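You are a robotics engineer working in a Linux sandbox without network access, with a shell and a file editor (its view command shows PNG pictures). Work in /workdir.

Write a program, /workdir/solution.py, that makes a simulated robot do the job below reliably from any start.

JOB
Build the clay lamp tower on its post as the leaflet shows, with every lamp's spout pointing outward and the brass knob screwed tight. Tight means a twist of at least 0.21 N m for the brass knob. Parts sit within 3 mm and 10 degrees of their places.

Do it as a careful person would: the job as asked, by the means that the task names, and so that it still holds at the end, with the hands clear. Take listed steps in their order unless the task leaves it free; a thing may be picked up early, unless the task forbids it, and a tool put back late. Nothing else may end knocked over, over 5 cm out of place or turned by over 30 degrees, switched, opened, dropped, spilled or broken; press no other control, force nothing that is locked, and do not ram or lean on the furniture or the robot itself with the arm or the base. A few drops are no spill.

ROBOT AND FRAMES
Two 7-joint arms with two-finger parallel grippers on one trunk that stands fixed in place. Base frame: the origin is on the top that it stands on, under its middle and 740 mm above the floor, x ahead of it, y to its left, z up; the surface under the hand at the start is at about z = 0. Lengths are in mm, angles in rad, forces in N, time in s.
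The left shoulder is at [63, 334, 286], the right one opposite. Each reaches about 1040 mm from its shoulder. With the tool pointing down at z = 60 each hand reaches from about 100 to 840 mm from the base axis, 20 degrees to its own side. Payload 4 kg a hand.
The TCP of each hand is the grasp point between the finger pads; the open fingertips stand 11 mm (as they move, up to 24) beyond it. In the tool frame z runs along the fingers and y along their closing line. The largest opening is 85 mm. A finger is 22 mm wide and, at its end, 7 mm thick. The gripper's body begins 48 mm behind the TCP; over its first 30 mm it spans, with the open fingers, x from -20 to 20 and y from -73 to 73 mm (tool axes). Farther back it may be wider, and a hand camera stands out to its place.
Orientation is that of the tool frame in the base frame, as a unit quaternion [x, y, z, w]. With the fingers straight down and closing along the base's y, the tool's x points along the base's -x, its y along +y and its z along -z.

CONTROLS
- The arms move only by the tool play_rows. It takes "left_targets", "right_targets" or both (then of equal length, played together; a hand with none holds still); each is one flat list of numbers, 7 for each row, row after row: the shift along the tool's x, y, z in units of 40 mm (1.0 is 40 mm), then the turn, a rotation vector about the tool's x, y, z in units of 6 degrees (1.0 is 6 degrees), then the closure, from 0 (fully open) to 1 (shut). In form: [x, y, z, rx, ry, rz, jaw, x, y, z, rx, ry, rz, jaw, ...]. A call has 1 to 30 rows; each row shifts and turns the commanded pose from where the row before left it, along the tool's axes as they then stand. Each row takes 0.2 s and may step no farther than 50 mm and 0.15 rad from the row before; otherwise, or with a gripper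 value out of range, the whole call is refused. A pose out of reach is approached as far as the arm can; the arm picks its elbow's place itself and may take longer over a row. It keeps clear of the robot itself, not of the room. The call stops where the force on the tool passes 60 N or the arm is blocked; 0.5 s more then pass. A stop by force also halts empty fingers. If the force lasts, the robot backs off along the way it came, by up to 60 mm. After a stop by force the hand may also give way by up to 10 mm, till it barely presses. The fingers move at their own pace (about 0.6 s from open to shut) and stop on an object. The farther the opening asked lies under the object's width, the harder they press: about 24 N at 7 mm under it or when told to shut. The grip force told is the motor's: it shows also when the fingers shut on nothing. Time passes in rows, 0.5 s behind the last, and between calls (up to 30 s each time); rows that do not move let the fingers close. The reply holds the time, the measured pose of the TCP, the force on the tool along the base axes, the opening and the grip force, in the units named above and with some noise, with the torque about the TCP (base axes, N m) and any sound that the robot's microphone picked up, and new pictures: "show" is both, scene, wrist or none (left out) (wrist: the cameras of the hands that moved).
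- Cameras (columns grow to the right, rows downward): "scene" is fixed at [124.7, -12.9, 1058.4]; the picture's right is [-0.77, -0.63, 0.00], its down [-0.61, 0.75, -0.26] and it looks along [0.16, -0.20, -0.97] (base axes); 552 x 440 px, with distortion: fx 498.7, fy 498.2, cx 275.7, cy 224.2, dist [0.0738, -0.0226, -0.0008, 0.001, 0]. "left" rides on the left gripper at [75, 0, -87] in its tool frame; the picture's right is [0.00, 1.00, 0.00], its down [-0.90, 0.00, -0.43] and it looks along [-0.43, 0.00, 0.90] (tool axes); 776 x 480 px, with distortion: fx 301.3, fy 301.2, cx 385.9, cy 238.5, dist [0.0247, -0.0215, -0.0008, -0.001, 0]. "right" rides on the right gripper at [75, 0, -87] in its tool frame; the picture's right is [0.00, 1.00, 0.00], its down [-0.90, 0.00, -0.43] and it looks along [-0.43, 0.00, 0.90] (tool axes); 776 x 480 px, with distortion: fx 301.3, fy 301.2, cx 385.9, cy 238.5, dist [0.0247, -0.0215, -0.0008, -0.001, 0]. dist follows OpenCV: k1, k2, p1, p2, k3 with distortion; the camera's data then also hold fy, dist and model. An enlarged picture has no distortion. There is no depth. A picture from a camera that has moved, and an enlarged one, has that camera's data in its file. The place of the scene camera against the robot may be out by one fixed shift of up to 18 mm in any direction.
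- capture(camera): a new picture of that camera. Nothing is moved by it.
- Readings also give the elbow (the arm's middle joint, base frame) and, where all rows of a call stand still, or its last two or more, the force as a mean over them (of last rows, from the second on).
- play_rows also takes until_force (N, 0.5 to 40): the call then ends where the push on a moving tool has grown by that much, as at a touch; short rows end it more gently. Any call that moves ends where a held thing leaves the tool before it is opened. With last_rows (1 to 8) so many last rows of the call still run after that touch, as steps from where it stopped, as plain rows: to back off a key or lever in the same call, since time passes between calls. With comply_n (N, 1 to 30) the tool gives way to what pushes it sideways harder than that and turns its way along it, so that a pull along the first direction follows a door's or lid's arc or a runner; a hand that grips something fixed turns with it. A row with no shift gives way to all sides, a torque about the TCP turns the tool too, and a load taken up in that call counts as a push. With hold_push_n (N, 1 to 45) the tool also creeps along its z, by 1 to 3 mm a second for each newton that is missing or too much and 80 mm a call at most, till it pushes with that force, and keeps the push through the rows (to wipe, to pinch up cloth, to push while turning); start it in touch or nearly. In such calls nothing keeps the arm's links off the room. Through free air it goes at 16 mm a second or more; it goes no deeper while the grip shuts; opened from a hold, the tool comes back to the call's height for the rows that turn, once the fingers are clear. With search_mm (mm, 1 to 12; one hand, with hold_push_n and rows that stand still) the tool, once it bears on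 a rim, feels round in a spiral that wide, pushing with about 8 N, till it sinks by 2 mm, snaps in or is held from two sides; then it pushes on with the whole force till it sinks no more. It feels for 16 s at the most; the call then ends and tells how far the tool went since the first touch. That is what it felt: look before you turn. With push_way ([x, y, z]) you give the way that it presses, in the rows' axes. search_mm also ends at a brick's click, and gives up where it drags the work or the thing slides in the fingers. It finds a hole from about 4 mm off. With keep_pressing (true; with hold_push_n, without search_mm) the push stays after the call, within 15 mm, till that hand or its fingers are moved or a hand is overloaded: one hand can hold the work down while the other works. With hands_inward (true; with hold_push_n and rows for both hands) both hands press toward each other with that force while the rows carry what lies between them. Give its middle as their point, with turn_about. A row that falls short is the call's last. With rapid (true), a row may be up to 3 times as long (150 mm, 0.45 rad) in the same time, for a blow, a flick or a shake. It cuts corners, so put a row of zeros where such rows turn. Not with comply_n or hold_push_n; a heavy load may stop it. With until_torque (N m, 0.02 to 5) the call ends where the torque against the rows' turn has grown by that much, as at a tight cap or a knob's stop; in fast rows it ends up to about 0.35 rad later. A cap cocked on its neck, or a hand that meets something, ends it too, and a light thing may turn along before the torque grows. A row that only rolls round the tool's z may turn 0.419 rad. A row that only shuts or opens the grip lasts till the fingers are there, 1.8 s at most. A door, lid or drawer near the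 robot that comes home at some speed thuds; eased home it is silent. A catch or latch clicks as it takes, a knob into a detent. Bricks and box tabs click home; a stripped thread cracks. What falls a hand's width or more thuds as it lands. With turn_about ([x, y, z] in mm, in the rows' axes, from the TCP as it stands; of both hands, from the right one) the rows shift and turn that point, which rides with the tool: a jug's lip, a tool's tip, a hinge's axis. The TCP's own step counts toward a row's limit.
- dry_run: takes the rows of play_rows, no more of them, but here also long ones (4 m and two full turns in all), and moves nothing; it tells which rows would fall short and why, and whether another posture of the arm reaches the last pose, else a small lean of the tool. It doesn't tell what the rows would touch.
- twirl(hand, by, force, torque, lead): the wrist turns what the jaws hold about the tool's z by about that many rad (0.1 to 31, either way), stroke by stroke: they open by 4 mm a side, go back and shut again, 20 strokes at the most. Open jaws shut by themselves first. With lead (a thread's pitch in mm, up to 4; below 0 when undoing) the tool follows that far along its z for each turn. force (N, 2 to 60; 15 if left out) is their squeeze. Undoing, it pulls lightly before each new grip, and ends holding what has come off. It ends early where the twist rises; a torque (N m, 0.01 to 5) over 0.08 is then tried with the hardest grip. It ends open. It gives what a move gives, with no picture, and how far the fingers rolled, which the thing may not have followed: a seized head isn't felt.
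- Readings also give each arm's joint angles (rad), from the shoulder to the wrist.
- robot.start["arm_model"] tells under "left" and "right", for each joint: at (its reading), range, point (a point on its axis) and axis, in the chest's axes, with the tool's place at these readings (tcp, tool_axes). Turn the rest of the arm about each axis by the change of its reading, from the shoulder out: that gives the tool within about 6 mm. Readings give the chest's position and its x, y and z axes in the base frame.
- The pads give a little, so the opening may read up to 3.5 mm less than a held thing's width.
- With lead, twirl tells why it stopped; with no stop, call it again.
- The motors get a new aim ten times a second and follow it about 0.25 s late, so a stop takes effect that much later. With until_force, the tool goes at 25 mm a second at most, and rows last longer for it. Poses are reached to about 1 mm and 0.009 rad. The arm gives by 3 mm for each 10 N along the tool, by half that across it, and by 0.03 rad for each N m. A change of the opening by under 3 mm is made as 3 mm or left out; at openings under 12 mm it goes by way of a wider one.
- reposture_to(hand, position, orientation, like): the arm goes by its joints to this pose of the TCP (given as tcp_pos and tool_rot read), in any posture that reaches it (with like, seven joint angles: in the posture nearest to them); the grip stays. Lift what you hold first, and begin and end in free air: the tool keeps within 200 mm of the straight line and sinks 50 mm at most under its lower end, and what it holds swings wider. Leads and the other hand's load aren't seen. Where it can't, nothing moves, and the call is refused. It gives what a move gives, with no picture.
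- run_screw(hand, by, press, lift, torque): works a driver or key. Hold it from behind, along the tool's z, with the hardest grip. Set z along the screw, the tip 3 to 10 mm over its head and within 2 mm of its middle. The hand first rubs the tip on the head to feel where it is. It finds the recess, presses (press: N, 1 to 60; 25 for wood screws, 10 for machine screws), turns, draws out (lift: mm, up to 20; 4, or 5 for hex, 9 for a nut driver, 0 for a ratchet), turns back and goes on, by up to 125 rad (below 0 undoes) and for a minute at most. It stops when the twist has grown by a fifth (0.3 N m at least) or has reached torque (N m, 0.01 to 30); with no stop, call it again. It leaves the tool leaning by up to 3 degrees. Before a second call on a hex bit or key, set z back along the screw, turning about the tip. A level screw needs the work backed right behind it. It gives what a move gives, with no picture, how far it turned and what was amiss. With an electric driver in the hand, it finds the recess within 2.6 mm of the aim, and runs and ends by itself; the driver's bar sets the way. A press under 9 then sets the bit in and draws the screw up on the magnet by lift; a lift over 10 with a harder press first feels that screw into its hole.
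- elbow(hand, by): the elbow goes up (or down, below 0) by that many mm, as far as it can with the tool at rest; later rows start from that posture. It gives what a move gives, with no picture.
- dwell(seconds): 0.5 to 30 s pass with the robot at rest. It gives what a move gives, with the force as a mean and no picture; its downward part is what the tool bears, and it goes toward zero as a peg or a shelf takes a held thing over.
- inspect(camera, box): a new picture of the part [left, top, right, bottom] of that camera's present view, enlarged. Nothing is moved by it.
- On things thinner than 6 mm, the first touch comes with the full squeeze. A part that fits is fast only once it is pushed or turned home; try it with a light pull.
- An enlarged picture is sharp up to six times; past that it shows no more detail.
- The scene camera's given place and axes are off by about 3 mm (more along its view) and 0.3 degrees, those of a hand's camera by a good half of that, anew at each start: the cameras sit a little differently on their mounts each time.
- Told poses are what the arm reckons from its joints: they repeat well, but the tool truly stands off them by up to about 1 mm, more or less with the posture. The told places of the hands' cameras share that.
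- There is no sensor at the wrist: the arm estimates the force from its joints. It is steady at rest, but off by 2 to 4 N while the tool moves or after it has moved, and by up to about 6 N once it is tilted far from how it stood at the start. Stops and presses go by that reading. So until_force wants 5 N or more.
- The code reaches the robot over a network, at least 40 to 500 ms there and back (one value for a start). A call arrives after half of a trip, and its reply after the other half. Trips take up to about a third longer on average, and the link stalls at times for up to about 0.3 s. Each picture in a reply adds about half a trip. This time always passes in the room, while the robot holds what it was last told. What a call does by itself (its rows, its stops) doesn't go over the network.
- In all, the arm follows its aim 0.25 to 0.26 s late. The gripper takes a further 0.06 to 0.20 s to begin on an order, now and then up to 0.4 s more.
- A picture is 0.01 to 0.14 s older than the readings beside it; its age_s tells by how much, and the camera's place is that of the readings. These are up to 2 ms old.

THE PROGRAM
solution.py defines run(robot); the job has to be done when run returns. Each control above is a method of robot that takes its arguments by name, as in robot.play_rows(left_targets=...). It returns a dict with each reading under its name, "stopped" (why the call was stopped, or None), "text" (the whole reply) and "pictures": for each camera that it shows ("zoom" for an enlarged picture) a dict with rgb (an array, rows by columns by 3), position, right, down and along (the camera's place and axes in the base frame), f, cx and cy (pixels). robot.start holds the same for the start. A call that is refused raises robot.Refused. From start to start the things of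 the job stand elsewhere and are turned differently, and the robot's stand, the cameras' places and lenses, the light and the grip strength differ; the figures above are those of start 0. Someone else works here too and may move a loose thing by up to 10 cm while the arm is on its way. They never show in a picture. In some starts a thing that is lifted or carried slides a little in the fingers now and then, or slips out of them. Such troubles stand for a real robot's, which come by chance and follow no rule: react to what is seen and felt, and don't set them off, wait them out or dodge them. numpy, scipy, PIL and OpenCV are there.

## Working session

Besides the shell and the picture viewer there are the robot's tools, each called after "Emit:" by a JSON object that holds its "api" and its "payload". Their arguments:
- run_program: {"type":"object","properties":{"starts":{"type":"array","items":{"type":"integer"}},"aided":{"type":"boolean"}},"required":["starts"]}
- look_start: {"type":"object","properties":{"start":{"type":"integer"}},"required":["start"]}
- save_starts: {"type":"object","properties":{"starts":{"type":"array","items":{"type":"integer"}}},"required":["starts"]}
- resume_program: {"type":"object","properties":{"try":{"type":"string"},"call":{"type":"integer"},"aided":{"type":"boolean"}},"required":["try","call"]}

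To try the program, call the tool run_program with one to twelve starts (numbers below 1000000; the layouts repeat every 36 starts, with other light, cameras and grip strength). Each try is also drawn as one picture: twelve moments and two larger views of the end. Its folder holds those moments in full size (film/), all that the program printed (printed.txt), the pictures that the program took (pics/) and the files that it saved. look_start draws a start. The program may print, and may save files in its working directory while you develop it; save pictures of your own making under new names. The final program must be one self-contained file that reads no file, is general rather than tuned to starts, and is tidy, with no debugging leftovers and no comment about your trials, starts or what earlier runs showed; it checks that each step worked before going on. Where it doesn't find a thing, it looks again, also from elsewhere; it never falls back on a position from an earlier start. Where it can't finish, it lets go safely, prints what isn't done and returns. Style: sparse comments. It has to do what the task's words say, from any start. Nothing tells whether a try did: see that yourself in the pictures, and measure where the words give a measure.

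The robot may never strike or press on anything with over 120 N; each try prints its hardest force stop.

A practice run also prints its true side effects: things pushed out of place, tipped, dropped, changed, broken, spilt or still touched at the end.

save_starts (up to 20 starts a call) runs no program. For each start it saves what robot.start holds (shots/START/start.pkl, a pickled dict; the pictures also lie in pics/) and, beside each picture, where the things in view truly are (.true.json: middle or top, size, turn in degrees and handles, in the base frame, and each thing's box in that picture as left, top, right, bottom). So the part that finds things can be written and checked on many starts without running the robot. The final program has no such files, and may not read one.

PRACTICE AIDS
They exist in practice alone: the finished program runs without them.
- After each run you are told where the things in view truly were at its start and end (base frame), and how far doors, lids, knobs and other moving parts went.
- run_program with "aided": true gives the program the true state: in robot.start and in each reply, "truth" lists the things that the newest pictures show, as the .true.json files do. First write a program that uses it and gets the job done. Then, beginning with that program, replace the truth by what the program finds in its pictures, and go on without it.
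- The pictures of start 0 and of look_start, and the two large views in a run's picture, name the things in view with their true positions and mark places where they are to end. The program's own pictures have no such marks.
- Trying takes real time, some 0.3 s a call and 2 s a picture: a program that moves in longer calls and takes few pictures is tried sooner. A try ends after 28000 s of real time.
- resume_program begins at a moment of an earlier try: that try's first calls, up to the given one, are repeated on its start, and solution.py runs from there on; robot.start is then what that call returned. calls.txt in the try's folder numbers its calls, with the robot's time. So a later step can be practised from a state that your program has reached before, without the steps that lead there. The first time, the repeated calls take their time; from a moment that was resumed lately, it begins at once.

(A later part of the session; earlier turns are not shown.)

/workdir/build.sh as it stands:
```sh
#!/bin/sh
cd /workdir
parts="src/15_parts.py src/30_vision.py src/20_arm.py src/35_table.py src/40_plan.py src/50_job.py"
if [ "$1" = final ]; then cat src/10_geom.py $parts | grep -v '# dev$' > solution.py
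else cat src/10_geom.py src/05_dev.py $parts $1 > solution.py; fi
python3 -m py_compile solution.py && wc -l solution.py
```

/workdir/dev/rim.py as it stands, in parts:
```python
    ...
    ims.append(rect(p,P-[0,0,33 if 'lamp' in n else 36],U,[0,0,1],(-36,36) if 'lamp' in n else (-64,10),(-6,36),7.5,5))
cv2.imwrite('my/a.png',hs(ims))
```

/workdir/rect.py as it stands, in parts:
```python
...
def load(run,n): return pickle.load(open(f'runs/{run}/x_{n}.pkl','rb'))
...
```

```bash
cd /workdir && cat src/50_job.py
```

```text
# ---------------------------------------------------------------- the job

HIGH, STAND_OFF, KNOB_REST, GUARD = 325.0, 70.0, 183.0, 9.0
OFFSETS = np.array([(x, y, 0) for x in range(-200, 201, 50) for y in range(-200, 201, 50) if x * x + y * y <= 230 ** 2], float)
ON_TOWER = np.array([0.01, 0.01, 3, 1e9, 1e9, 2])


class Job:
    def __init__(self, robot):
        self.robot, self.table = robot, Table()
        self.arms = [Arm(robot, hand) for hand in ("left", "right")]
        self.active, self.centre = None, (self.arms[0].at[:2, 3] + self.arms[1].at[:2, 3]) / 2
        self.stack, self.done = FOOT.height, []

    def other(self, arm):
        return self.arms[arm is self.arms[0]]

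    def room(self, arm, without=None):
        return Room(self.table, arm, self.other(arm), without or arm.held)

    # ------------------------------------------------------------ looking

    def post_at(self, arm, ahead, aside):
        """A pose high over the work, with the hand straight down and the camera ahead."""
        point = np.array([np.clip(self.centre[0], 300, 400) + ahead, self.centre[1] + arm.side * aside]) - arm.base
        return pose([*(arm.base + unit(point) * np.clip(np.linalg.norm(point), 200, 570)), HIGH], tool_axes(0.0))

    def cross(self, arm, goal):
        """Takes an empty hand up and over to a high pose."""
        arm.rise(HOVER)
        routes = Routes(arm, arm.joints, hovering(shifted(arm.at, UP * (HIGH - arm.at[2, 3]))), goal[None])
        path = routes.paths[0, :Routes.ACROSS]
        if np.isfinite(routes.cost[0]) and arm.can_follow(path):
            return arm.go(path)
        note("   reposture", arm.hand, arm.joints)  # dev
        arm.rise(HIGH)
        like = [0.0, 0.3, 0.0, 1.6, 0.0, 1.2, 0.0]
        arm.read(self.robot.reposture_to(hand=arm.hand, position=goal[:3, 3].tolist(), like=like,
                                         orientation=Rotation.from_matrix(goal[:3, :3]).as_quat().tolist()))

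    def park(self, arm):
        if apart(arm.at, self.post_at(arm, -80, 390)) > 10:
            self.cross(arm, self.post_at(arm, -80, 390))
            arm.read(self.robot.elbow(hand=arm.hand, by=200))

    def begin(self):
        """Turns the cameras to the work and finds its middle."""
        for arm in self.arms:
            arm.rise(HIGH)
        for arm in self.arms:
            arm.pictures = [self.robot.start["pictures"][arm.hand], arm.picture()]
            self.cross(arm, pose([400, arm.at[1, 3], HIGH], tool_axes(0.0)))
            arm.read(self.robot.elbow(hand=arm.hand, by=200))
            arm.pictures.append(arm.picture())
            arm.camera = Camera(arm.pictures)
        views = [View(arm.camera, picture) for arm in self.arms for picture in arm.pictures[1:]]
        for self.centre, _ in spots(FOOT, mosaic([(view, view.showing("clay")) for view in views], 15), 1):
            note("centre", self.centre)  # dev

    def survey(self, shift=0.0):
        """Pictures the whole table and finds every loose part anew."""
        for arm in sorted(self.arms, key=lambda arm: -arm.side * (arm.at[1, 3] - self.centre[1])):
            arm.set_jaw(FULL_OPENING)
            self.park(arm)
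        views = []
        for arm in self.arms:
            pictures = []
            for ahead, aside in ((130, 390), (130, 110), (-80, 110), (-80, 390)):
                self.cross(arm, self.post_at(arm, ahead + shift, aside - abs(shift)))
                pictures.append(arm.picture())
            if not self.table.things:
                arm.camera = Camera(arm.pictures + pictures)
            views += [View(arm.camera, picture) for picture in pictures]
            self.park(arm)
        self.active, self.table.things = None, [thing for thing in self.table.things if thing.placed and self.done]
        self.table.find(views)
        self.table.chart(views)
        report(self, views)  # dev
        if not self.table.all(FOOT):
            raise Trouble("the foot was not found")

    def study(self, arm, thing, count):
        """Enlarged views of a thing from places near the hand where the fingers and their load don't hide it."""
        wide, room, start, views = arm.view(), self.room(arm), arm.at, []
        free = (~(wide.hidden | wide.cover(arm.held.pieces if arm.held else ()))).astype(np.float32)
        points = thing.pieces[:, ::4].reshape(-1, 3)
        score = np.nan_to_num(sample(free, wide.project(points - OFFSETS[:, None])[0])).mean(1)
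        score -= np.linalg.norm(OFFSETS, axis=1) / 1000
        goals, shape = shifted(np.broadcast_to(start, (len(OFFSETS), 4, 4)), OFFSETS), hand_shape(arm.jaw - PLAY)
        for _ in range(count):
            paths = between(arm.at, goals, 6)
            cost, _, places = strain(arm, arm.joints, paths)
            for i in np.argsort(0.1 * cost - score)[:np.isfinite(cost).sum()]:
                if room.clear(paths[i], places[i], shape) and arm.can_follow(paths[i]):
                    arm.go(goals[i])
                    score += np.minimum(np.linalg.norm(OFFSETS - OFFSETS[i], axis=1), 150) / 400
                    note("   look", thing.kind.name, OFFSETS[i])  # dev
                    break
            views.append(arm.view(thing))
        return views

    def settle(self, thing, views):
        """Stands an upright part exactly on the board or the table."""
        level = self.table.level[cells(thing.pose[:3, 3])]
        if tilt(thing.pose) < 0.01 and abs(thing.pose[2, 3] - level) < 4:
            frame = shifted(thing.pose, UP * (level - thing.pose[2, 3]))
            thing.pose = fit(thing.kind, frame, self.table.sights(thing, views), UPRIGHT * [1, 1, 1e11, 1, 1, 1], (4, 3, 3))[0][0]

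    def examine(self, arm, thing):
        """Finds out closely how a loose part lies."""
        thing.views = self.study(arm, thing, 2)
        thing.pose, misfit, seen = locate(thing.kind, thing.middle, heading(thing.pose), self.table.sights(thing, thing.views))
        self.settle(thing, thing.views)
        check(self, "examine", thing, misfit, seen, thing.views)  # dev
        if misfit > 1.2 or seen < 20:
            raise Trouble(f"the {thing.kind.name} is not where it was")

    def confirm(self, arm, thing):
        """A last look before the fingers go round the part."""
        view = arm.view(thing)
        frames, misfit, seen = fit(thing.kind, thing.pose, self.table.sights(thing, [view]), UPRIGHT * [1, 1, 1e11, 1, 1, 100], (8, 6, 4, 3))
        check(self, "confirm %.1f" % apart(frames[0], thing.pose), thing, misfit[0], seen[0], [view])  # dev
        if seen[0] > 8 and (misfit[0] > 1.4 or apart(frames[0], thing.pose) > 4):
            raise Trouble(f"the {thing.kind.name} has been moved")

    def feel(self, arm):
        """Finds out how the part sits in the fingers."""
        thing = arm.held
        if abs(arm.opening - thing.kind.width) > 6 or arm.squeeze < 5:
            raise Trouble(f"the {thing.kind.name} is not in the fingers")
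        view = arm.view(thing)
        across, axis = arm.at[:3, 1], thing.pose[:3, 2]
        axes = Rotation.from_matrix(np.column_stack([np.cross(across, axis), across, axis])).as_matrix()
        sights, square = self.table.sights(thing, [view]), 3e3 if thing.kind.period > np.pi else 1e6
        steady = fit(thing.kind, thing.pose, sights, [2, 50, 20, 10 * square, 1e5, 10], (5, 4, 3, 3), axes)
        starts = pose(thing.middle, turn(np.outer(rad([-40, -20, 0, 20, 40]), across))) @ shifted(thing.pose, -thing.middle)
        slid = best_of(*fit(thing.kind, starts, sights, [0.1, 50, 0.1, square, 20, 10], axes=axes))
        before, (frame, misfit, seen) = thing.pose, slid if slid[1] < 0.7 * steady[1][0] - 0.05 else best_of(*steady)
        arm.grip, thing.pose = np.linalg.inv(arm.at) @ frame, frame
        check(self, "feel %.2f/%.2f d%s r%s | d%s r%s" % (steady[1][0], slid[1], *change(before, steady[0][0], axes), *change(before, slid[0], axes)), thing, misfit, seen, [view])  # dev
        return misfit < 1.2

    # ------------------------------------------------------------ the tower

    @property
    def top(self):
        """The highest part of the tower that stands out enough to be measured."""
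        return [thing for thing in self.table.all(FOOT) + self.done if thing.kind in (FOOT, WIDE_TIER, NARROW_TIER)][-1]

    def find_tower(self, arm, count=2):
        top = self.top
        views = self.study(arm, top, count)
        frames, misfit, seen = fit(top.kind, top.pose, self.table.sights(top, views), ON_TOWER)
        shift = (frames[0] - top.pose)[:3, 3] * [1, 1, 0]
        note("   tower", shift, "dz %.1f dyaw %.1f" % (frames[0, 2, 3] - top.pose[2, 3], np.degrees(wrap(heading(frames[0]) - heading(top.pose)))))  # dev
        if misfit[0] > 1.3 or seen[0] < 20:
            check(self, "tower", top, misfit[0], seen[0], views)  # dev
            raise Trouble("the tower is not where it was")
        for thing in self.table.things:
            if thing.placed:
                thing.pose = shifted(thing.pose, shift)
        if top.kind.period:
            top.pose[:3, :3] = frames[0, :3, :3]
        check(self, "tower", top, misfit[0], seen[0], views)  # dev

    def seats(self, kind):
        """All the poses in which the part would be in its place."""
        top = self.top
        if kind in (RED_LAMP, YELLOW_LAMP):
            rings = top.pose @ pose([[*seat, RING_TOP - PEG] for seat in top.kind.seats], spin(np.arctan2(*top.kind.seats.T[::-1])))
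            return np.array([ring for ring in rings if all(apart(ring, thing.pose) > 25 for thing in self.done if thing.kind is kind)])
        bearings = self.post_heading + np.arange(4) * np.pi / 2 if kind.period else np.arange(12) * np.pi / 6
        seats = pose([*top.pose[:2, 3], KNOB_REST if kind is KNOB else self.stack], spin(bearings))
        return seats if kind.flip is None else np.concatenate([seats, seats @ kind.flip])

    def measure_post(self):
        """Finds the heading of the square post from straight above."""
        goals = pose(self.top.pose[:3, 3] * [1, 1, 0] + UP * 235, tool_axes(AZIMUTHS, 0.3))
        goals[:, :2, 3] = 2 * goals[:, :2, 3] - (goals @ self.arms[0].mount)[:, :2, 3]
        arm, _ = self.reach(goals, FULL_OPENING - PLAY)
        self.find_tower(arm)
        goal = shifted(arm.at, (self.top.pose - arm.at @ arm.mount @ pose(arm.camera.offset))[:3, 3] * [1, 1, 0])
        arm.go(goal)
        arm.go(shifted(goal, UP * (225 - goal[2, 3])))
        tip = Thing(Kind("tip", "clay", [solid((POST_TOP, 3), (STUD_TIP, 3))]), self.top.pose * [1, 1, 1, 1])  # dev
        tip.pose = pose([*self.top.pose[:2, 3], 0])  # dev
        self.post_heading = post_truth(self, arm.view(tip))  # dev

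    # ------------------------------------------------------------ handling

    def take_over(self, arm):
        if self.active is not arm and self.active:
            self.park(self.active)
        self.active = arm

    def reach(self, goals, width):
        """Brings either empty hand over one of the tool poses."""
        for arm in sorted(self.arms, key=lambda arm: awkward(arm, goals).min() + 0.3 * (arm is not self.active)):
            self.take_over(arm)
            found = plan_reach(arm, self.room(arm), goals, width)
            if found:
                arm.set_jaw(width + PLAY)
                arm.go(found[1])
                return arm, found[0]
        raise Trouble("no arm reaches the tower")

    def rests(self, thing, lean):
        """Poses in which the part would lie on a free spot close by."""
        heights = stamp(self.table.ground, self.table.pieces(thing))
        flat = (heights == self.table.level) & (cv2.morphologyEx(heights, cv2.MORPH_GRADIENT, disc(2)) == 0)
        space = np.minimum(cv2.distanceTransform(flat.astype(np.uint8), cv2.DIST_L2, 5) * CELL, 35 + np.abs(thing.kind.pieces[..., :2]).max())
        home = np.array([np.clip(self.centre[0], 330, 380), self.centre[1] + 250 * np.sign(thing.pose[1, 3] - self.centre[1])])
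        cell = np.unravel_index((space - np.linalg.norm(CELLS - home, axis=-1) / 10).argmax(), space.shape)
        frames = pose(axes=spin(np.arange(8) * np.pi / 4)[:, None] @ turn([0, lean, 0]) @ spin(np.arange(4 if lean else 1) * np.pi / 2))
        frames = frames.reshape(-1, 4, 4)
        lowest = apply(frames, thing.kind.pieces.reshape(-1, 3))[..., 2].min(1)
        frames = shifted(frames, np.r_[CELLS[cell], heights[cell]] - lowest[:, None] * UP)
        return frames if thing.kind.flip is None or lean else np.concatenate([frames, frames @ thing.kind.flip])

    def choose(self, thing):
        """A plan to pick the part up: for its place if that can be done at one go, else to set it down better."""
        for parked in (False, True):
            if parked:
                self.take_over(None)
            rooms = [self.room(arm, thing) for arm in self.arms]
            plan = plan_fetch(self.arms, rooms, thing, self.seats(thing.kind), self.active)
            if plan and (parked or plan[0] < 6):
                return plan
        for lean in thing.kind.rests[:2]:
            note("   via a rest", lean)  # dev
            plan = plan_fetch(self.arms, rooms, thing, self.rests(thing, lean), self.active)
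            if plan:
                return plan
        raise Trouble(f"there is no way to take the {thing.kind.name}")

    def fetch(self, kind):
        loose = [thing for thing in self.table.all(kind) if not thing.placed]
        if not loose:
            raise Trouble(f"no {kind.name} was found")
        thing = max(loose, key=lambda thing: tilt(thing.pose))
        while True:
            cost, arm, grip, path = self.choose(thing)
            note("plan", kind.name, arm.hand, "cost %.1f" % cost, describe(thing, grip))  # dev
            self.take_over(arm)
            arm.set_jaw(kind.width + PLAY if thing.views else FULL_OPENING)
            arm.go(path)
            if thing.views:
                break
            self.examine(arm, thing)
        goal = thing.pose @ grip
        arm.go(shifted(goal, UP * STAND_OFF), 30)
        self.confirm(arm, thing)
        arm.go(shifted(goal, UP * 45), 15)
        if not arm.move(goal, 5, until_force=GUARD) and arm.at[2, 3] > goal[2, 3] + 2:
            raise Trouble(f"the fingers met something on the way to the {kind.name}")
        arm.set_jaw(kind.width - 8)
        note("   gripped", arm.opening, arm.squeeze, arm.at[:3, 3] - goal[:3, 3], arm.force)  # dev
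        if abs(arm.opening - kind.width) > 5 or arm.squeeze < 5:
            raise Trouble(f"the fingers missed the {kind.name}")
        arm.grip = np.linalg.inv(arm.at) @ thing.pose
        arm.grip[1, 3] -= apply(arm.grip, np.mean(kind.band) * UP[None])[0, 1]
        arm.held, thing.views = thing, []
        arm.go(shifted(arm.at, UP * 20), 8)
        arm.rise(HOVER)
        return arm

    def aim_for(self, arm, targets):
        """Carries the part over the best of the targets and tells which that is."""
        found = plan_reach(arm, self.room(arm), targets @ np.linalg.inv(arm.grip), arm.held.kind.width)
        if found:
            arm.go(found[1])
            return found[0]

    def release(self, arm):
        thing, arm.held = arm.held, None
        arm.set_jaw(thing.kind.width + PLAY)
        arm.go(shifted(arm.at, UP * 25), 8)
        arm.rise(HOVER)

    def lower(self, arm, target, entry, press):
        """Lowers the part to the target, whose mouth lies `entry` higher; tells by how much it stopped short."""
        goal = target @ np.linalg.inv(arm.grip)
        for height, step in ((entry + 30, 30), (entry + 14, 8), (entry + 6, 4)):
            if arm.at[2, 3] > goal[2, 3] + height:
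                arm.go(shifted(goal, UP * height), step)
        note("   over the mouth", arm.at[:3, 3] - goal[:3, 3], np.degrees(turn_of(arm.at[:3, :3] @ goal[:3, :3].T)), arm.force)  # dev
        for height, step in ((entry - 3, 2), (5, 5), (-press, 1.5)):
            if arm.at[2, 3] > goal[2, 3] + height + 1 and not arm.move(shifted(goal, UP * height), step, until_force=GUARD):
                break
        note("   lowered", arm.at[:3, 3] - goal[:3, 3], np.degrees(turn_of(arm.at[:3, :3] @ goal[:3, :3].T)), arm.force, arm.opening)  # dev
        return arm.at[2, 3] - goal[2, 3]

    def deliver(self, arm):
        """Puts the held part in its place; tells whether that worked."""
        thing, kind = arm.held, arm.held.kind
        on_post = kind not in (RED_LAMP, YELLOW_LAMP)
        for attempt in range(3):
            self.feel(arm)
            index = self.aim_for(arm, self.seats(kind))
            if index is None:
                return False
            self.find_tower(arm, 2 if on_post else 1)
            self.feel(arm)
            index = self.aim_for(arm, self.seats(kind))
            if index is None:
                return False
            seat = self.seats(kind)[index]
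            bottom = apply(seat, kind.pieces.reshape(-1, 3))[:, 2].min()
            short = self.lower(arm, seat, STUD_TIP - bottom if on_post else PEG, 3 if on_post and kind is not KNOB else 0)
            if short < 3.5:
                self.release(arm)
                thing.pose, thing.placed = kind.plain(seat), True
                self.done.append(thing)
                self.stack += kind.height * on_post
                return True
            arm.rise(HOVER)
        return False

    def set_down(self, arm):
        thing = arm.held
        for lean in thing.kind.rests:
            rests = self.rests(thing, lean)
            index = self.aim_for(arm, rests)
            if index is not None:
                self.lower(arm, rests[index], 4, 1)
                return self.release(arm)
        raise Trouble(f"there is no place to set the {thing.kind.name} down")

    def recover(self):
        for arm in self.arms:
            if arm.held and abs(arm.opening - arm.held.kind.width) < 6 and arm.squeeze > 5:
                arm.rise(HOVER)
                self.set_down(arm)
            arm.held = None
            if arm.at[2, 3] < HOVER - 3:
                arm.set_jaw(min(max(arm.jaw, arm.opening + PLAY), FULL_OPENING))
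                arm.rise(HOVER)

    def add(self, kind):
        if kind in (WIDE_TIER, NARROW_TIER):
            self.measure_post()
        for attempt in range(3):
            arm = self.fetch(kind)
            if self.deliver(arm):
                return
            self.set_down(arm)
        raise Trouble(f"the {kind.name} would not go into its place")

    def tighten(self):
        knob = self.done[-1]
        over = lambda: pose([*self.top.pose[:2, 3], KNOB_REST + 3 + fingertip(KNOB.width)], tool_axes(AZIMUTHS))
        arm, index = self.reach(over(), KNOB.width)
        self.find_tower(arm)
        arm, index = self.reach(over(), KNOB.width)
        goal = over()[index]
        arm.go(shifted(goal, UP * 45), 15)
        if not arm.move(goal, 4, until_force=GUARD):
            raise Trouble("the fingers met something on the way to the knob")
        for _ in range(6):
            reply = arm.read(self.robot.twirl(hand=arm.hand, by=31, force=15, torque=0.32, lead=1.0))
            note("   twirl", reply["stopped"], arm.at[:3, 3] - goal[:3, 3], arm.opening, reply["text"].split("chest axes")[-1].split("\n", 1)[-1].replace("\n", "; "))  # dev
            if "torque" in (reply["stopped"] or ""):
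                break
        arm.jaw = KNOB.width + PLAY
        arm.go(shifted(arm.at, UP * 25), 8)
        arm.rise(HOVER)

    def insist(self, step, *arguments):
        """Does a step; after trouble it tidies up, looks at the whole table again and starts the step anew."""
        for attempt in range(4):
            try:
                if attempt:
                    self.recover()
                    self.survey((0, 40, -40)[attempt - 1])
                return step(*arguments)
            except Trouble as trouble:
                print(f"{trouble}; trying again")
                note("TROUBLE", trouble)  # dev
                failure = trouble
        raise failure

    def build(self):
        self.begin()
        self.insist(self.survey)
        for kind in STEPS:
            self.insist(self.add, kind)
        self.insist(self.tighten)
        self.take_over(None)


def run(robot):
    robot = watch(robot)  # dev
    job = Job(robot)
    job.build()
```

```bash
cd /workdir && ./build.sh
```

```text
1225 solution.py
```

Emit:
{"api": "run_program", "payload": {"starts": [0], "aided": true}}

```text
start 0: the program crashed; ended at 391 s after 279 calls; force stops 0; side effects: tower lamp is still touched; picture: runs/009_start0/film.png
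truly, at the start (base frame, mm): lamp tower foot middle [398.0, -190.0, 97.0], turned -90.0 degrees; short bead middle [454.0, -75.0, 26.0], turned -5.0 degrees; wide tier middle [433.0, 95.0, 28.0], turned -45.0 degrees; red oil lamp middle [232.0, -76.0, 13.0], turned -97.0 degrees; red oil lamp middle [284.0, 41.0, 25.0], turned -110.0 degrees; red oil lamp middle [288.0, 120.0, 25.0], turned -60.0 degrees; red oil lamp middle [379.0, -44.0, 25.0], turned -100.0 degrees; tall bead middle [561.0, -485.0, 20.0], turned -93.0 degrees; narrow tier middle [433.0, -475.0, 28.0], turned -90.0 degrees; yellow oil lamp middle [234.0, -374.0, 15.0], turned -50.0 degrees; yellow oil lamp middle [379.0, -323.0, 25.0], turned 70.0 degrees; yellow oil lamp middle [469.0, -316.0, 25.0], turned -26.0 degrees; yellow oil lamp middle [272.0, -529.0, 25.0], turned -112.0 degrees; brass knob middle [367.0, -565.0, 27.0], turned 115.0 degrees; leaflet middle [675.0, -164.0, 133.0], turned -90.0 degrees; narrow tier board middle [388.0, -440.0, 6.0], turned -90.0 degrees
truly, at the end (base frame, mm): lamp tower foot middle [398.0, -190.0, 97.0], turned -90.0 degrees; short bead middle [399.0, -191.0, 54.0], turned 16.0 degrees; wide tier middle [398.0, -190.0, 84.0], turned -91.0 degrees; red oil lamp middle [399.0, -111.0, 80.0], turned -180.0 degrees; red oil lamp middle [480.0, -192.0, 241.0], turned 85.0 degrees; red oil lamp middle [318.0, -190.0, 81.0], turned -88.0 degrees; red oil lamp middle [379.0, -44.0, 25.0], turned -100.0 degrees; tall bead middle [561.0, -485.0, 20.0], turned -93.0 degrees; narrow tier middle [433.0, -475.0, 28.0], turned -90.0 degrees; yellow oil lamp middle [234.0, -374.0, 15.0], turned -50.0 degrees; yellow oil lamp middle [379.0, -323.0, 25.0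], turned 70.0 degrees; yellow oil lamp middle [469.0, -316.0, 25.0], turned -26.0 degrees; yellow oil lamp middle [272.0, -529.0, 25.0], turned -112.0 degrees; brass knob middle [367.0, -565.0, 27.0], turned 115.0 degrees; leaflet middle [675.0, -164.0, 133.0], turned -90.0 degrees; narrow tier board middle [388.0, -440.0, 6.0], turned -90.0 degrees
the tower is not where it was; trying again
there is no place to set the red lamp down; trying again
there is no place to set the red lamp down; trying again
there is no place to set the red lamp down; trying again
Traceback (most recent call last):
  File "solution.py", line 1225, in run
    job.build()
    ~~~~~~~~~^^
  File "solution.py", line 1217, in build
    self.insist(self.add, kind)
    ~~~~~~~~~~~^^^^^^^^^^^^^^^^
  File "solution.py", line 1211, in insist
    raise failure
  File "solution.py", line 1204, in insist
    self.recover()
    ~~~~~~~~~~~~^^
  File "solution.py", line 1164, in recover
    self.set_down(arm)
    ~~~~~~~~~~~~~^^^^^
  File "solution.py", line 1158, in set_down
    raise Trouble(f"there is no place to set the {thing.kind.name} down")
<run_path>.Trouble: there is no place to set the red lamp down
```

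```bash
cd /workdir && cat runs/009_start0/log.txt | cut -c1-230 && ls runs/009_start0
```

```text
   18 centre [ 398. -192.]
   50    cand foot [ 397.6 -189.7   20.2] 0 0.58 127
   50    cand foot [ 397.6 -189.7   20.2] 0 0.58 127
   50    cand foot [ 397.6 -189.7   20.2] 0 0.58 127
   50    cand wide tier [433.6  96.5  27.9] 0 0.51 411
   50    cand wide tier [ 433.2 -475.9   23.3] 0 2.43 422
   50    cand wide tier [ 484.8 -497.5   26.8] 0 2.56 365
   50    cand wide tier [ 393.  -512.8   23.6] 0 2.26 435
   50    cand narrow tier [ 433.5 -475.7   28.2] 0 0.59 449
   50    cand narrow tier [434.5  96.1  30.3] 0 2.38 429
   50    cand narrow tier [433.4 150.6  25.8] 0 2.33 464
   50    cand narrow tier [433.5  43.3  25.9] 0 2.38 457
   50    cand short bead [ 557.  -484.9   18.3] 0 1.99 86
   50    cand short bead [453.8 -74.3  23.9] 0 0.57 128
   50    cand short bead [ 666.8 -873.3   71.9] 0 1.85 23
   50    cand short bead [-199.   -78.    22.2] 0 2.25 10
   50    cand tall bead [ 561.1 -485.4   17.9] 88 0.85 83
   50    cand tall bead [453.9 -74.3  15.5] 0 1.26 128
   50    cand tall bead [ 668.9 -864.8   81. ] 36 1.42 21
   50    cand tall bead [-198.5  -84.2   22.9] 46 2.21 4
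   50    cand red lamp [290.5 123.3  22.3] 0 1.06 144
   50    cand red lamp [287.3  41.5  21.9] 0 0.96 135
   50    cand red lamp [382.9 -44.2  22.5] 0 0.7 128
   50    cand red lamp [233.6 -76.6  12.8] 50 0.91 187
   50    cand red lamp [345.  330.2  14.6] 0 1.91 147
   50    cand red lamp [404.4 360.5   4.4] 0 2.2 127
   50    cand yellow lamp [ 274.8 -530.7   20.7] 0 1.05 146
   50    cand yellow lamp [ 374.4 -322.5   22.1] 0 0.65 128
   50    cand yellow lamp [ 469.9 -312.5   21.1] 0 0.83 118
   50    cand yellow lamp [ 233.7 -371.7   12.6] 54 1.15 180
   50    cand yellow lamp [ 357.6 -570.8   27.1] 75 2.12 180
   50    cand brass knob [ 367.  -566.    26.7] 85 1.03 183
   50    cand brass knob [ 233.7 -371.1   28.7] 0 1.98 183
   50    cand brass knob [ 467.3 -310.4   29.1] 86 2.28 175
   50    cand brass knob [ 273.7 -530.4   35.3] 91 2.29 188
   50    cand brass knob [ 376.6 -318.9   33.1] 95 2.27 186
   50    cand brass knob [ 270.  -535.3   31.2] 86 2.35 182
   50    cand brass knob [ 383.7 -330.3   32.3] 82 2.2 192
   50 survey: 15 things; offsets [ 0.3  1.5 -1.6] [ 0.9  2.  -3.1] real 58
   50    off: yellow lamp [ 233.7 -371.7   12.6] err [-2.4  0.7 -5.3] tilt 54/50 dyaw 0.0
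   50 plan short bead left cost 2.9 tilt 0 lean 56 az -120 z 27 | world slant 56 toward -128
   66    look short bead [ 0. 50.  0.]
   69    look short bead [  0. 200.   0.]
   69    examine short bead m0.21 n62 err [-0.  -0.3 -0. ] tilt 0/0 dyaw 0.0 #51
   69 plan short bead left cost 2.1 tilt 0 lean 56 az -120 z 24 | world slant 56 toward -124
   77    confirm 0.2 short bead m0.15 n28 err [-0.  -0.3 -0. ] tilt 0/0 dyaw 0.0 #56
   83    gripped 39.7 23.5 [-0.4  0.6 -0.5] [ 3.  -1.6  1. ]
   88    feel 0.35/0.20 d[ 0.3 -0.1 -0. ] r[-0.  -0.   1.7] | d[-4.8  0.4  0.5] r[ 0.9 20.8 -4.9] short bead m0.35 n9 err [-0.1 -0.3 -0. ] tilt 0/0 dyaw 0.0 #62
   93    look foot [-100.  200.    0.]
   96    look foot [100. 200.   0.]
   96    tower [ 0.4 -1.5  0. ] dz 2.0 dyaw 3.0
   96    tower foot m0.43 n45 err [ 0.1 -1.2 -0.3] tilt 0/0 dyaw 0.0 #71
   96    feel 0.32/0.37 d[-0.6  0.1  0. ] r[-0.   0.  11.5] | d[-9.8  0.5  2.9] r[ 0.3 39.9 -3.9] short bead m0.32 n18 err [-0.  -0.8 -0.5] tilt 0/0 dyaw 0.0 #72
  104    over the mouth [  0.1  -0.4 158.9] [ 0.2  0.  -0.2] [ 4.2 -1.8  1. ]
  115    lowered [ 0.5 -0.6 -0. ] [-0.7 -0.3 -0.5] [1.2 0.8 9. ] 39.7
  127    look foot [0. 0. 0.]
  129    look foot [-150.    0.    0.]
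  129    tower [0.9 0.9 0. ] dz 1.5 dyaw -3.2
  129    tower foot m0.20 n60 err [ 1.  -0.3 -0.3] tilt 0/0 dyaw 0.0 #93
  133 plan wide tier left cost 2.5 tilt 0 lean 35 az -120 z 36 | world slant 35 toward -75
  139    look wide tier [  0. -50.   0.]
  142    look wide tier [  0. 100.   0.]
  142    examine wide tier m0.19 n190 err [ 0.8  0.2 -0. ] tilt 0/0 dyaw -0.1 #105
  142 plan wide tier left cost 2.4 tilt 0 lean 35 az -120 z 36 | world slant 35 toward -75
  148    confirm 0.2 wide tier m0.26 n64 err [ 0.8  0.2 -0. ] tilt 0/0 dyaw -0.1 #110
  155    gripped 36.5 23.4 [ 0.6 -0.4  1.2] [ 1.  -3.5  2.1]
  159    feel 0.32/0.30 d[-0.2 -0.1 -0.1] r[-0.  -0.   0.2] | d[-0.2 -0.1 -0.7] r[-0.   0.5  0.2] wide tier m0.32 n60 err [-0.1  0.3 -0.7] tilt 0/0 dyaw 0.1 #116
  165    look foot [100. 100.   0.]
  168    look foot [-150.  150.    0.]
  168    tower [-0.3 -0.6  0. ] dz 1.9 dyaw 0.1
  168    tower foot m0.33 n55 err [ 0.7 -0.9 -0.3] tilt 0/0 dyaw 0.0 #125
  168    feel 0.23/0.21 d[-0.2 -0.1  0. ] r[-0.   0.   0.1] | d[-0.3 -0.1 -0.6] r[-0.   0.7  0.1] wide tier m0.23 n59 err [-0.6 -0.1 -0.2] tilt 0/0 dyaw -0.2 #126
  176    over the mouth [  0.1   0.1 130.9] [-0.1  0.1 -0.2] [ 1.2 -0.7 -1.2]
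  185    lowered [-0.2 -0.4 -0.2] [ 0.1 -0.  -0.1] [0.5 0.1 3. ] 36.5
  197    via a rest 0.0
  197 plan red lamp left cost 2.4 tilt 50 lean -50 az -165 z 30 | world slant 4 toward 4
  205    look red lamp [0. 0. 0.]
  207    look red lamp [  0. 150.   0.]
  207    examine red lamp m0.37 n77 err [-0.4  1.  -0.8] tilt 49/49 dyaw 0.0 #150
  212    via a rest 0.0
  212 plan red lamp right cost 3.0 tilt 49 lean 48 az 30 z 33 | world slant 13 toward -167
  223    confirm 1.2 red lamp m0.17 n31 err [-0.4  1.  -0.8] tilt 49/49 dyaw 0.0 #158
  229    gripped 47.2 18.4 [-0.2 -0.1  0.5] [1.3 0.7 0.2]
  233    feel 0.25/0.19 d[ 0.7 -0.2 -0.1] r[ 0.1 -0.   0.6] | d[ 0.3  0.1 -0.9] r[1.1 1.  0.5] red lamp m0.25 n32 err [-0.1 -0.5 -0.5] tilt 49/48 dyaw 0.0 #164
  243    over the mouth [ 0.4  0.6 10.3] [-0.4 -0.1 -0.2] [-0.4 -1.3  1.2]
  246    lowered [-0.1 -0.8 -0.1] [ 0.2 -0.2 -0.1] [-2.  -1.8  2.1] 47.2
  258 plan red lamp left cost 1.7 tilt 0 lean 18 az -165 z 33 | world slant 18 toward -75
  264    look red lamp [0. 0. 0.]
  267    look red lamp [  0. 150.   0.]
  267    examine red lamp m0.14 n64 err [ 0.5  1.  -0.5] tilt 0/0 dyaw 0.0 #186
  267 plan red lamp left cost 1.2 tilt 0 lean 18 az -165 z 33 | world slant 18 toward -76
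  274    confirm 0.2 red lamp m0.09 n31 err [ 0.5  1.  -0.5] tilt 0/0 dyaw 0.0 #191
  280    gripped 47.2 18.4 [-0.6  0.3  0.5] [ 0.4 -1.1  0.8]
  284    feel 0.27/0.22 d[-0.1 -0.  -0.1] r[0.  0.  0.2] | d[ 0.5 -0.1 -0.9] r[-0.  -1.3  0.1] red lamp m0.27 n26 err [ 0.2  0.4 -0.1] tilt 0/0 dyaw 0.3 #197
  289    look wide tier [-50.   0.   0.]
  289    tower [ 0.4  0.1 -0. ] dz -0.4 dyaw -0.2
  289    tower wide tier m0.17 n93 err [0.1 0.2 0. ] tilt 0/0 dyaw -0.2 #203
  289    feel 0.23/0.15 d[-0.2 -0.1 -0.1] r[0.1 0.  0.3] | d[ 0.4  0.1 -0.8] r[ 0.8 -1.1 -0. ] red lamp m0.23 n27 err [ 0.2  0.2 -0.1] tilt 0/0 dyaw 0.4 #204
  297    over the mouth [-0.5 -0.  13.2] [ 0.5 -0.2  0.4] [ 2.  -1.4 -0.4]
  300    lowered [ 0.8 -0.6 -0.4] [ 0.1  0.2 -0.2] [1.1 0.1 0.7] 47.2
  306 plan red lamp left cost 2.6 tilt 0 lean 0 az 45 z 32 | world slant 0 toward -105
  312    look red lamp [0. 0. 0.]
  315    look red lamp [   0. -150.    0.]
  315    examine red lamp m0.24 n62 err [-0.   0.6 -0.5] tilt 0/0 dyaw 0.2 #224
  315 plan red lamp left cost 2.5 tilt 0 lean 0 az 45 z 32 | world slant 0 toward -105
  321    confirm 0.3 red lamp m0.10 n32 err [-0.   0.6 -0.5] tilt 0/0 dyaw 0.2 #229
  327    gripped 47.7 18.7 [-0.2 -0.1 -0.1] [ 1.3 -0.9  0.1]
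  331    feel 0.64/0.99 d[-0.3 -0.  -0.1] r[-0.  -0.   0.9] | d[ 3.2 -0.  -1.8] r[ 0.6 -6.5 -2.3] red lamp m0.64 n29 err [ 0.3  0.3 -0.2] tilt 0/0 dyaw 1.1 #235
  337    look wide tier [50. 50.  0.]
  337    tower [-0.1  0.2 -0. ] dz -0.3 dyaw -1.0
  337    tower wide tier m0.73 n85 err [ 1.   0.5 -0. ] tilt 0/0 dyaw -0.3 #241
  337    feel 0.31/0.31 d[ 0.6 -0.  -0. ] r[ 0.1  0.  -3.9] | d[-0.8  0.1  1. ] r[ 0.2  4.  -3.7] red lamp m0.31 n25 err [ 0.5  0.7 -0. ] tilt 0/0 dyaw -3.1 #242
  345    over the mouth [ 0.3 -0.1 13.5] [-0.1 -0.   0.1] [-0.7 -0.5  1.3]
  348    lowered [-0.  -0.   0.2] [-0.   0.1  0.1] [-0.4 -0.9  1.8] 47.7
  354 plan red lamp left cost 4.2 tilt 0 lean 0 az 45 z 32 | world slant 0 toward -153
  360    look red lamp [0. 0. 0.]
  362    look red lamp [  0. 150.   0.]
  362    examine red lamp m0.23 n64 err [ 0.3  0.7 -0.5] tilt 0/0 dyaw 0.0 #262
  362 plan red lamp left cost 3.7 tilt 0 lean 0 az -135 z 32 | world slant 0 toward 25
  372    confirm 0.7 red lamp m0.19 n32 err [ 0.3  0.7 -0.5] tilt 0/0 dyaw 0.0 #267
  378    gripped 47.7 18.4 [ 0.1 -1.   0.1] [ 0.8 -0.2  0. ]
  382    feel 0.49/0.40 d[ 0.2 -0.  -0.1] r[-0.   0.   3.7] | d[ 1.  -0.1 -1.4] r[-0.6 -0.3 11.2] red lamp m0.49 n23 err [-0.4  0.  -0. ] tilt 0/0 dyaw 3.7 #273
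  391    look wide tier [0. 0. 0.]
  391    tower [ 0.2  1.2 -0. ] dz -0.8 dyaw 0.1
  391    tower wide tier m1.64 n93 err [ 1.  -0.5 -0. ] tilt 0/1 dyaw -0.3 #279
  391 TROUBLE the tower is not where it was
  391 TROUBLE there is no place to set the red lamp down
  391 TROUBLE there is no place to set the red lamp down
  391 TROUBLE there is no place to set the red lamp down
calls.txt
film
film.png
log.txt
o_0042_map.jpg
o_0051_examine_shortbead.jpg
o_0056_confirm_shortbead.jpg
o_0062_feel_shortbead.jpg
o_0071_tower_foot.jpg
o_0072_feel_shortbead.jpg
o_0093_tower_foot.jpg
o_0105_examine_widetier.jpg
o_0110_confirm_widetier.jpg
o_0116_feel_widetier.jpg
o_0125_tower_foot.jpg
o_0126_feel_widetier.jpg
o_0150_examine_redlamp.jpg
o_0158_confirm_redlamp.jpg
o_0164_feel_redlamp.jpg
o_0186_examine_redlamp.jpg
o_0191_confirm_redlamp.jpg
o_0197_feel_redlamp.jpg
o_0203_tower_widetier.jpg
o_0204_feel_redlamp.jpg
o_0224_examine_redlamp.jpg
o_0229_confirm_redlamp.jpg
o_0235_feel_redlamp.jpg
o_0241_tower_widetier.jpg
o_0242_feel_redlamp.jpg
o_0262_examine_redlamp.jpg
o_0267_confirm_redlamp.jpg
o_0273_feel_redlamp.jpg
o_0279_tower_widetier.jpg
pics
post_0096.pkl
printed.txt
solution.py
```

View /workdir/runs/009_start0/film.png

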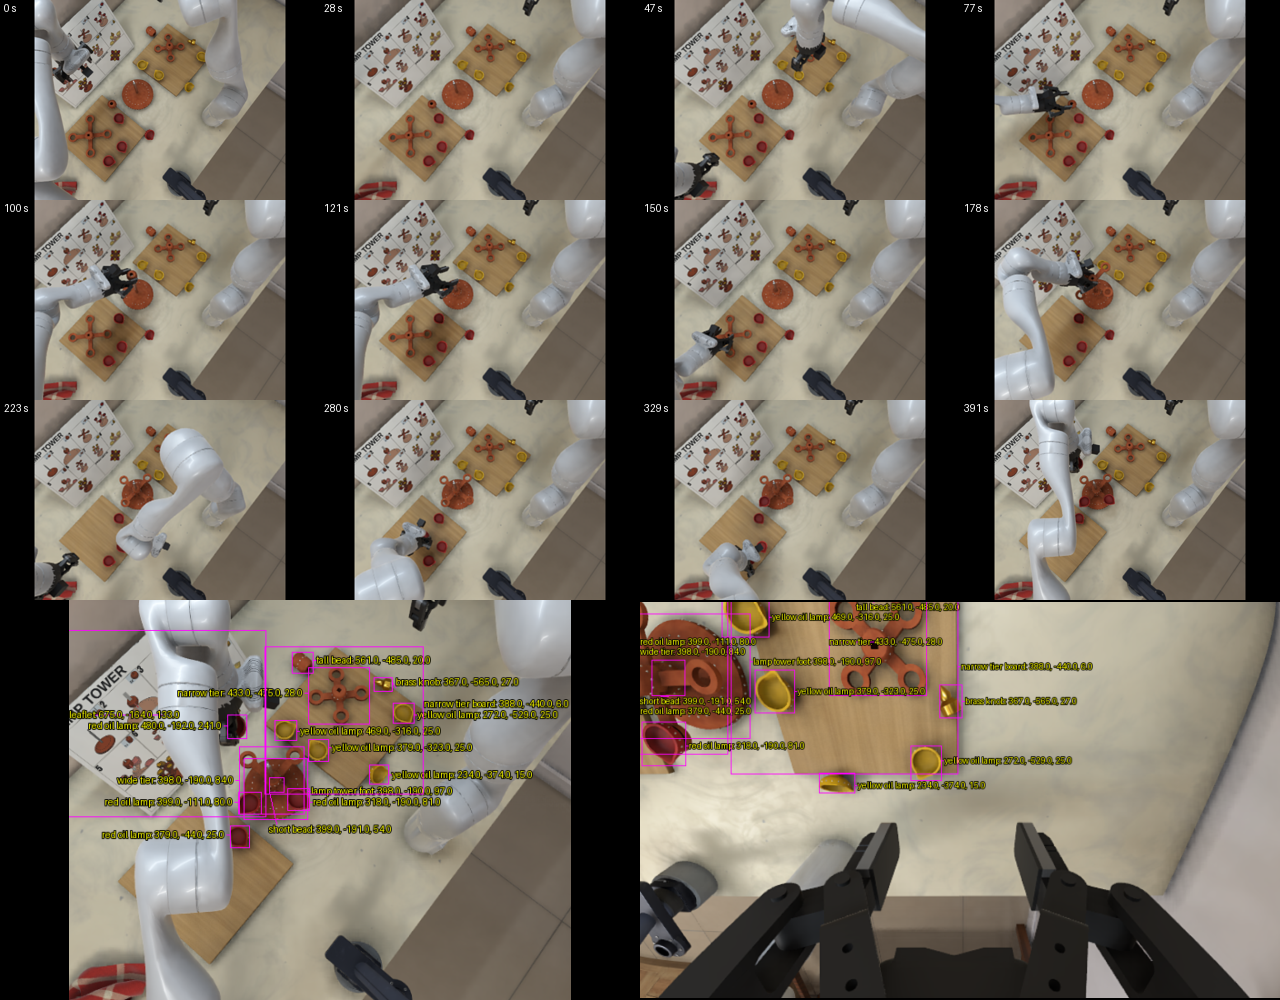

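```bash
cd /workdir && cat > dev/ov.py <<'E'
import sys, cv2, numpy as np, glob, os
# ov.py run pattern... : contact sheet of overlays
d = sys.argv[1]; fs = []
for p in sys.argv[2:]: fs += sorted(glob.glob(f"{d}/o_*{p}*.jpg"))
tiles = []
for f in fs:
    im = cv2.imread(f)
    if 'map' in f: im = cv2.resize(im, (600, 300))
    for i in range(im.shape[1] // 300):
        t = im[:, 300 * i:300 * i + 300].copy(); cv2.putText(t, os.path.basename(f)[2:-4], (3, 12), 0, 0.42, (255, 255, 255), 1); tiles.append(t)
cols = min(5, len(tiles))
while len(tiles) % cols: tiles.append(np.zeros((300, 300, 3), 'u1'))
cv2.imwrite("my/a.png", np.vstack([np.hstack(tiles[i:i + cols]) for i in range(0, len(tiles), cols)]))
E
python3 dev/ov.py runs/009_start0 tower 0062 0072 0235 0242 0273 0116
```

```text
(no output)
```

View /workdir/my/a.png

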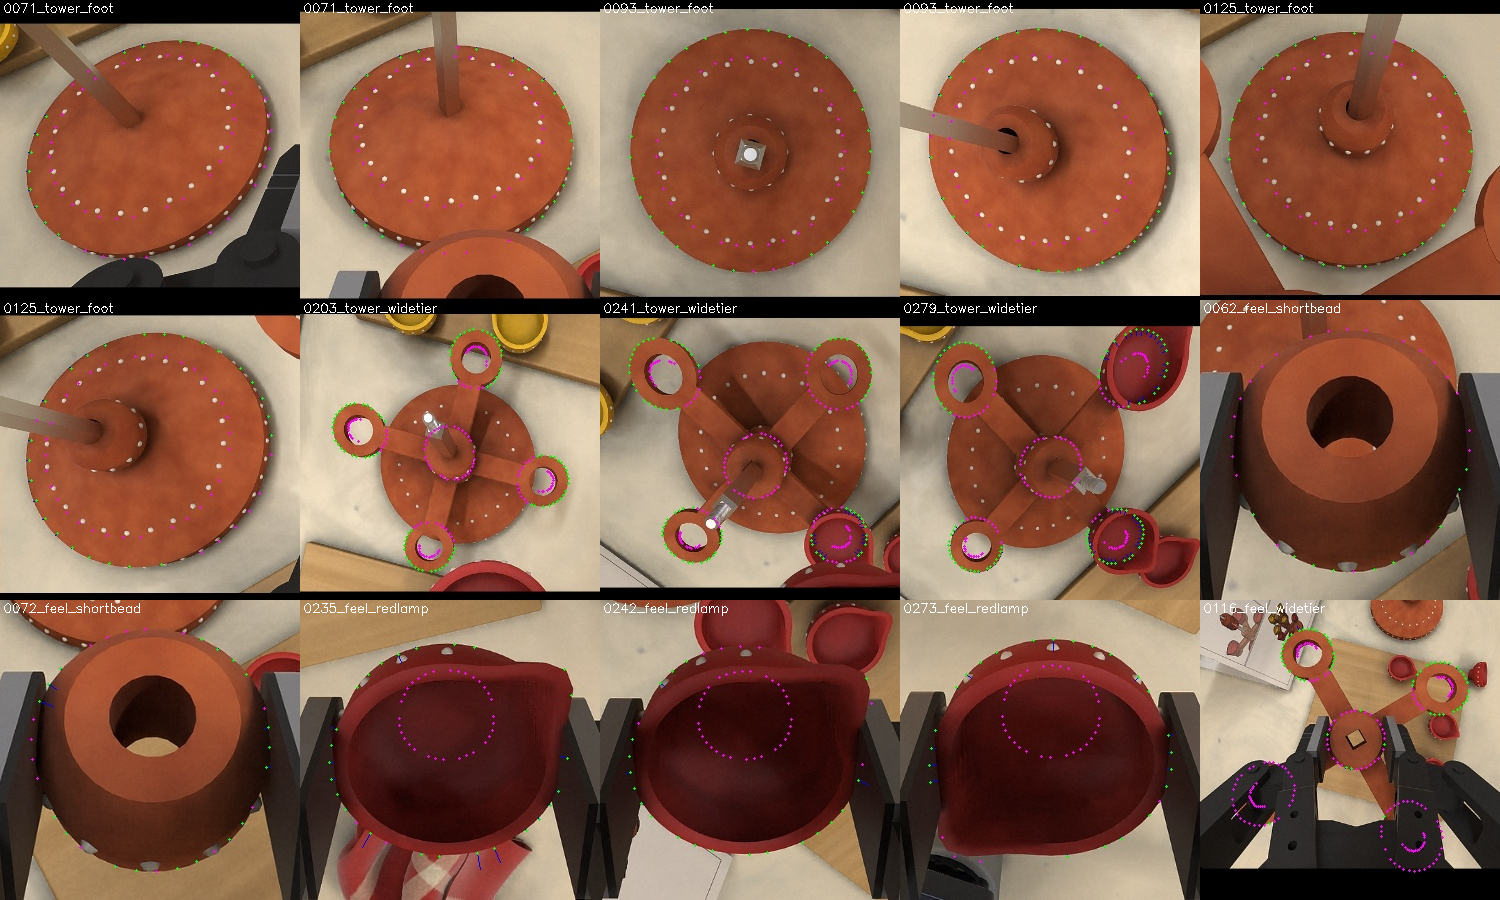

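```bash
cd /workdir && python3 - <<'E'
import pickle, cv2, numpy as np
d = pickle.load(open('runs/009_start0/post_0096.pkl','rb'))
print(d['frame'], d['focal'], d['centre'], d['yaw'], d['rgb'].shape)
cv2.imwrite('my/a.png', d['rgb'][:, :, ::-1])
E
grep -n "dry_run" runs/009_start0/calls.txt | tail -3 | cut -c1-200
```

```text
[[-9.65742074e-01 -2.56886904e-01 -3.67609219e-02  3.99794114e+02]
 [-2.59500721e-01  9.55296258e-01  1.41663105e-01 -1.90580780e+02]
 [-1.27382549e-03  1.46349507e-01 -9.89232126e-01  3.32954182e+02]
 [ 0.00000000e+00  0.00000000e+00  0.00000000e+00  1.00000000e+00]] [1208.3 1208.3] [383.1 402.3] -90.0 (481, 776, 3)
263:263 363.5 s dry_run
274:274 383.4 s dry_run
277:277 389.4 s dry_run
```

View /workdir/my/a.png

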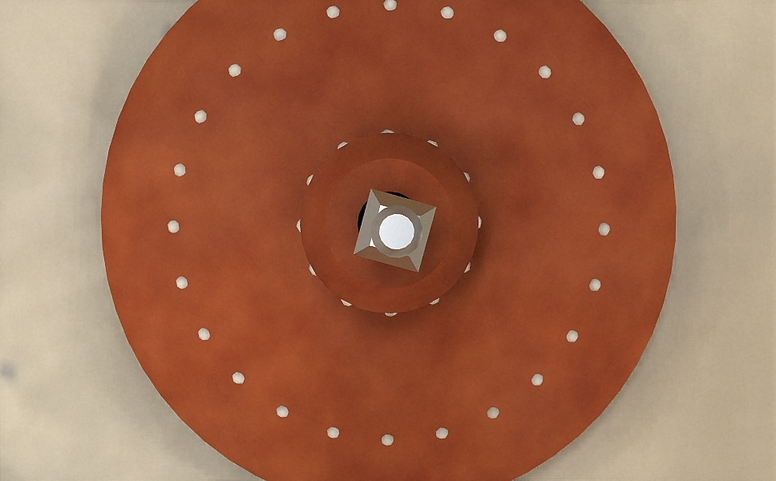

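```bash
cd /workdir; ls runs; for r in runs/00[2-7]*; do grep -l twirl $r/printed.txt $r/calls.txt 2>/dev/null; done
```

```text
002_start1
004_start14
005_start35
006_start35
007_start3
008_start0
008_start15
008_start16
008_start22
008_start24
008_start28
008_start31
008_start33
008_start34
008_start35
008_start5
008_start8
009_start0
runs/007_start3/calls.txt
```

```bash
cd /workdir && grep -n twirl runs/007_start3/calls.txt; cut -c1-420 runs/007_start3/printed.txt | tail -30; ls runs/007_start3
```

```text
38:38 119.2 s twirl
40:40 179.3 s twirl
42:42 232.6 s twirl
right_joint angles: [0.681, 0.257, 0.288, 1.929, -0.086, 0.979, -2.796]
right_elbow: [147.8, -266.1, 692.0]
chest position: [0.0, -0.0, 285.7]
chest axes: [[1.0, 0.0, 0.0], [0.0, 1.0, 0.0], [0.0, 0.0, 1.0]]
fingers rolled: 12.741
strokes: 5
time: 232.6
left_tcp_pos: [386.1, -11.6, 235.2]
left_tool_rot: [0.597, 0.599, -0.377, 0.378]
left_wrist_force: [0.8, -1.5, 2.2]
left_mean force: [0.7, -1.42, 2.41]
left_torque: [0.19, 0.15, -0.04]
left_opening: 85.1
left_finger_force: 0.1
left_joint angles: [0.068, 0.511, -0.155, 2.211, -1.527, 1.016, -0.476]
left_elbow: [265.2, 321.1, 653.0]
right_tcp_pos: [385.9, -172.1, 203.3]
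right_tool_rot: [0.963, -0.27, -0.004, 0.0]
right_wrist_force: [1.2, -0.8, -1.4]
right_mean force: [1.2, -0.79, -1.26]
right_torque: [0.04, 0.28, 0.23]
right_opening: 44.8
right_finger_force: 0.0
right_joint angles: [0.417, 0.257, -0.03, 1.925, 0.002, 0.967, -0.995]
right_elbow: [160.1, -292.0, 693.0]
chest position: [0.0, -0.0, 285.7]
chest axes: [[1.0, 0.0, 0.0], [0.0, 1.0, 0.0], [0.0, 0.0, 1.0]]
fingers rolled: 8.308
strokes: 5
stopped: the twist at the wrist rose to the torque asked for
calls.txt
film
film.png
log.pkl
pics
printed.txt
solution.py
x_foot.pkl
x_foot.png
x_foot_w.pkl
x_foot_w.png
x_k0.pkl
x_k0.png
x_k1.pkl
x_k1.png
x_k2.pkl
x_k2.png
x_k3.pkl
x_k3.png
x_k4.pkl
x_k4.png
x_knob_b.pkl
x_knob_b.png
x_knob_c.pkl
x_knob_c.png
x_knob_held.pkl
x_knob_held.png
x_knob_top.pkl
x_knob_top.png
x_short.pkl
x_short.png
```

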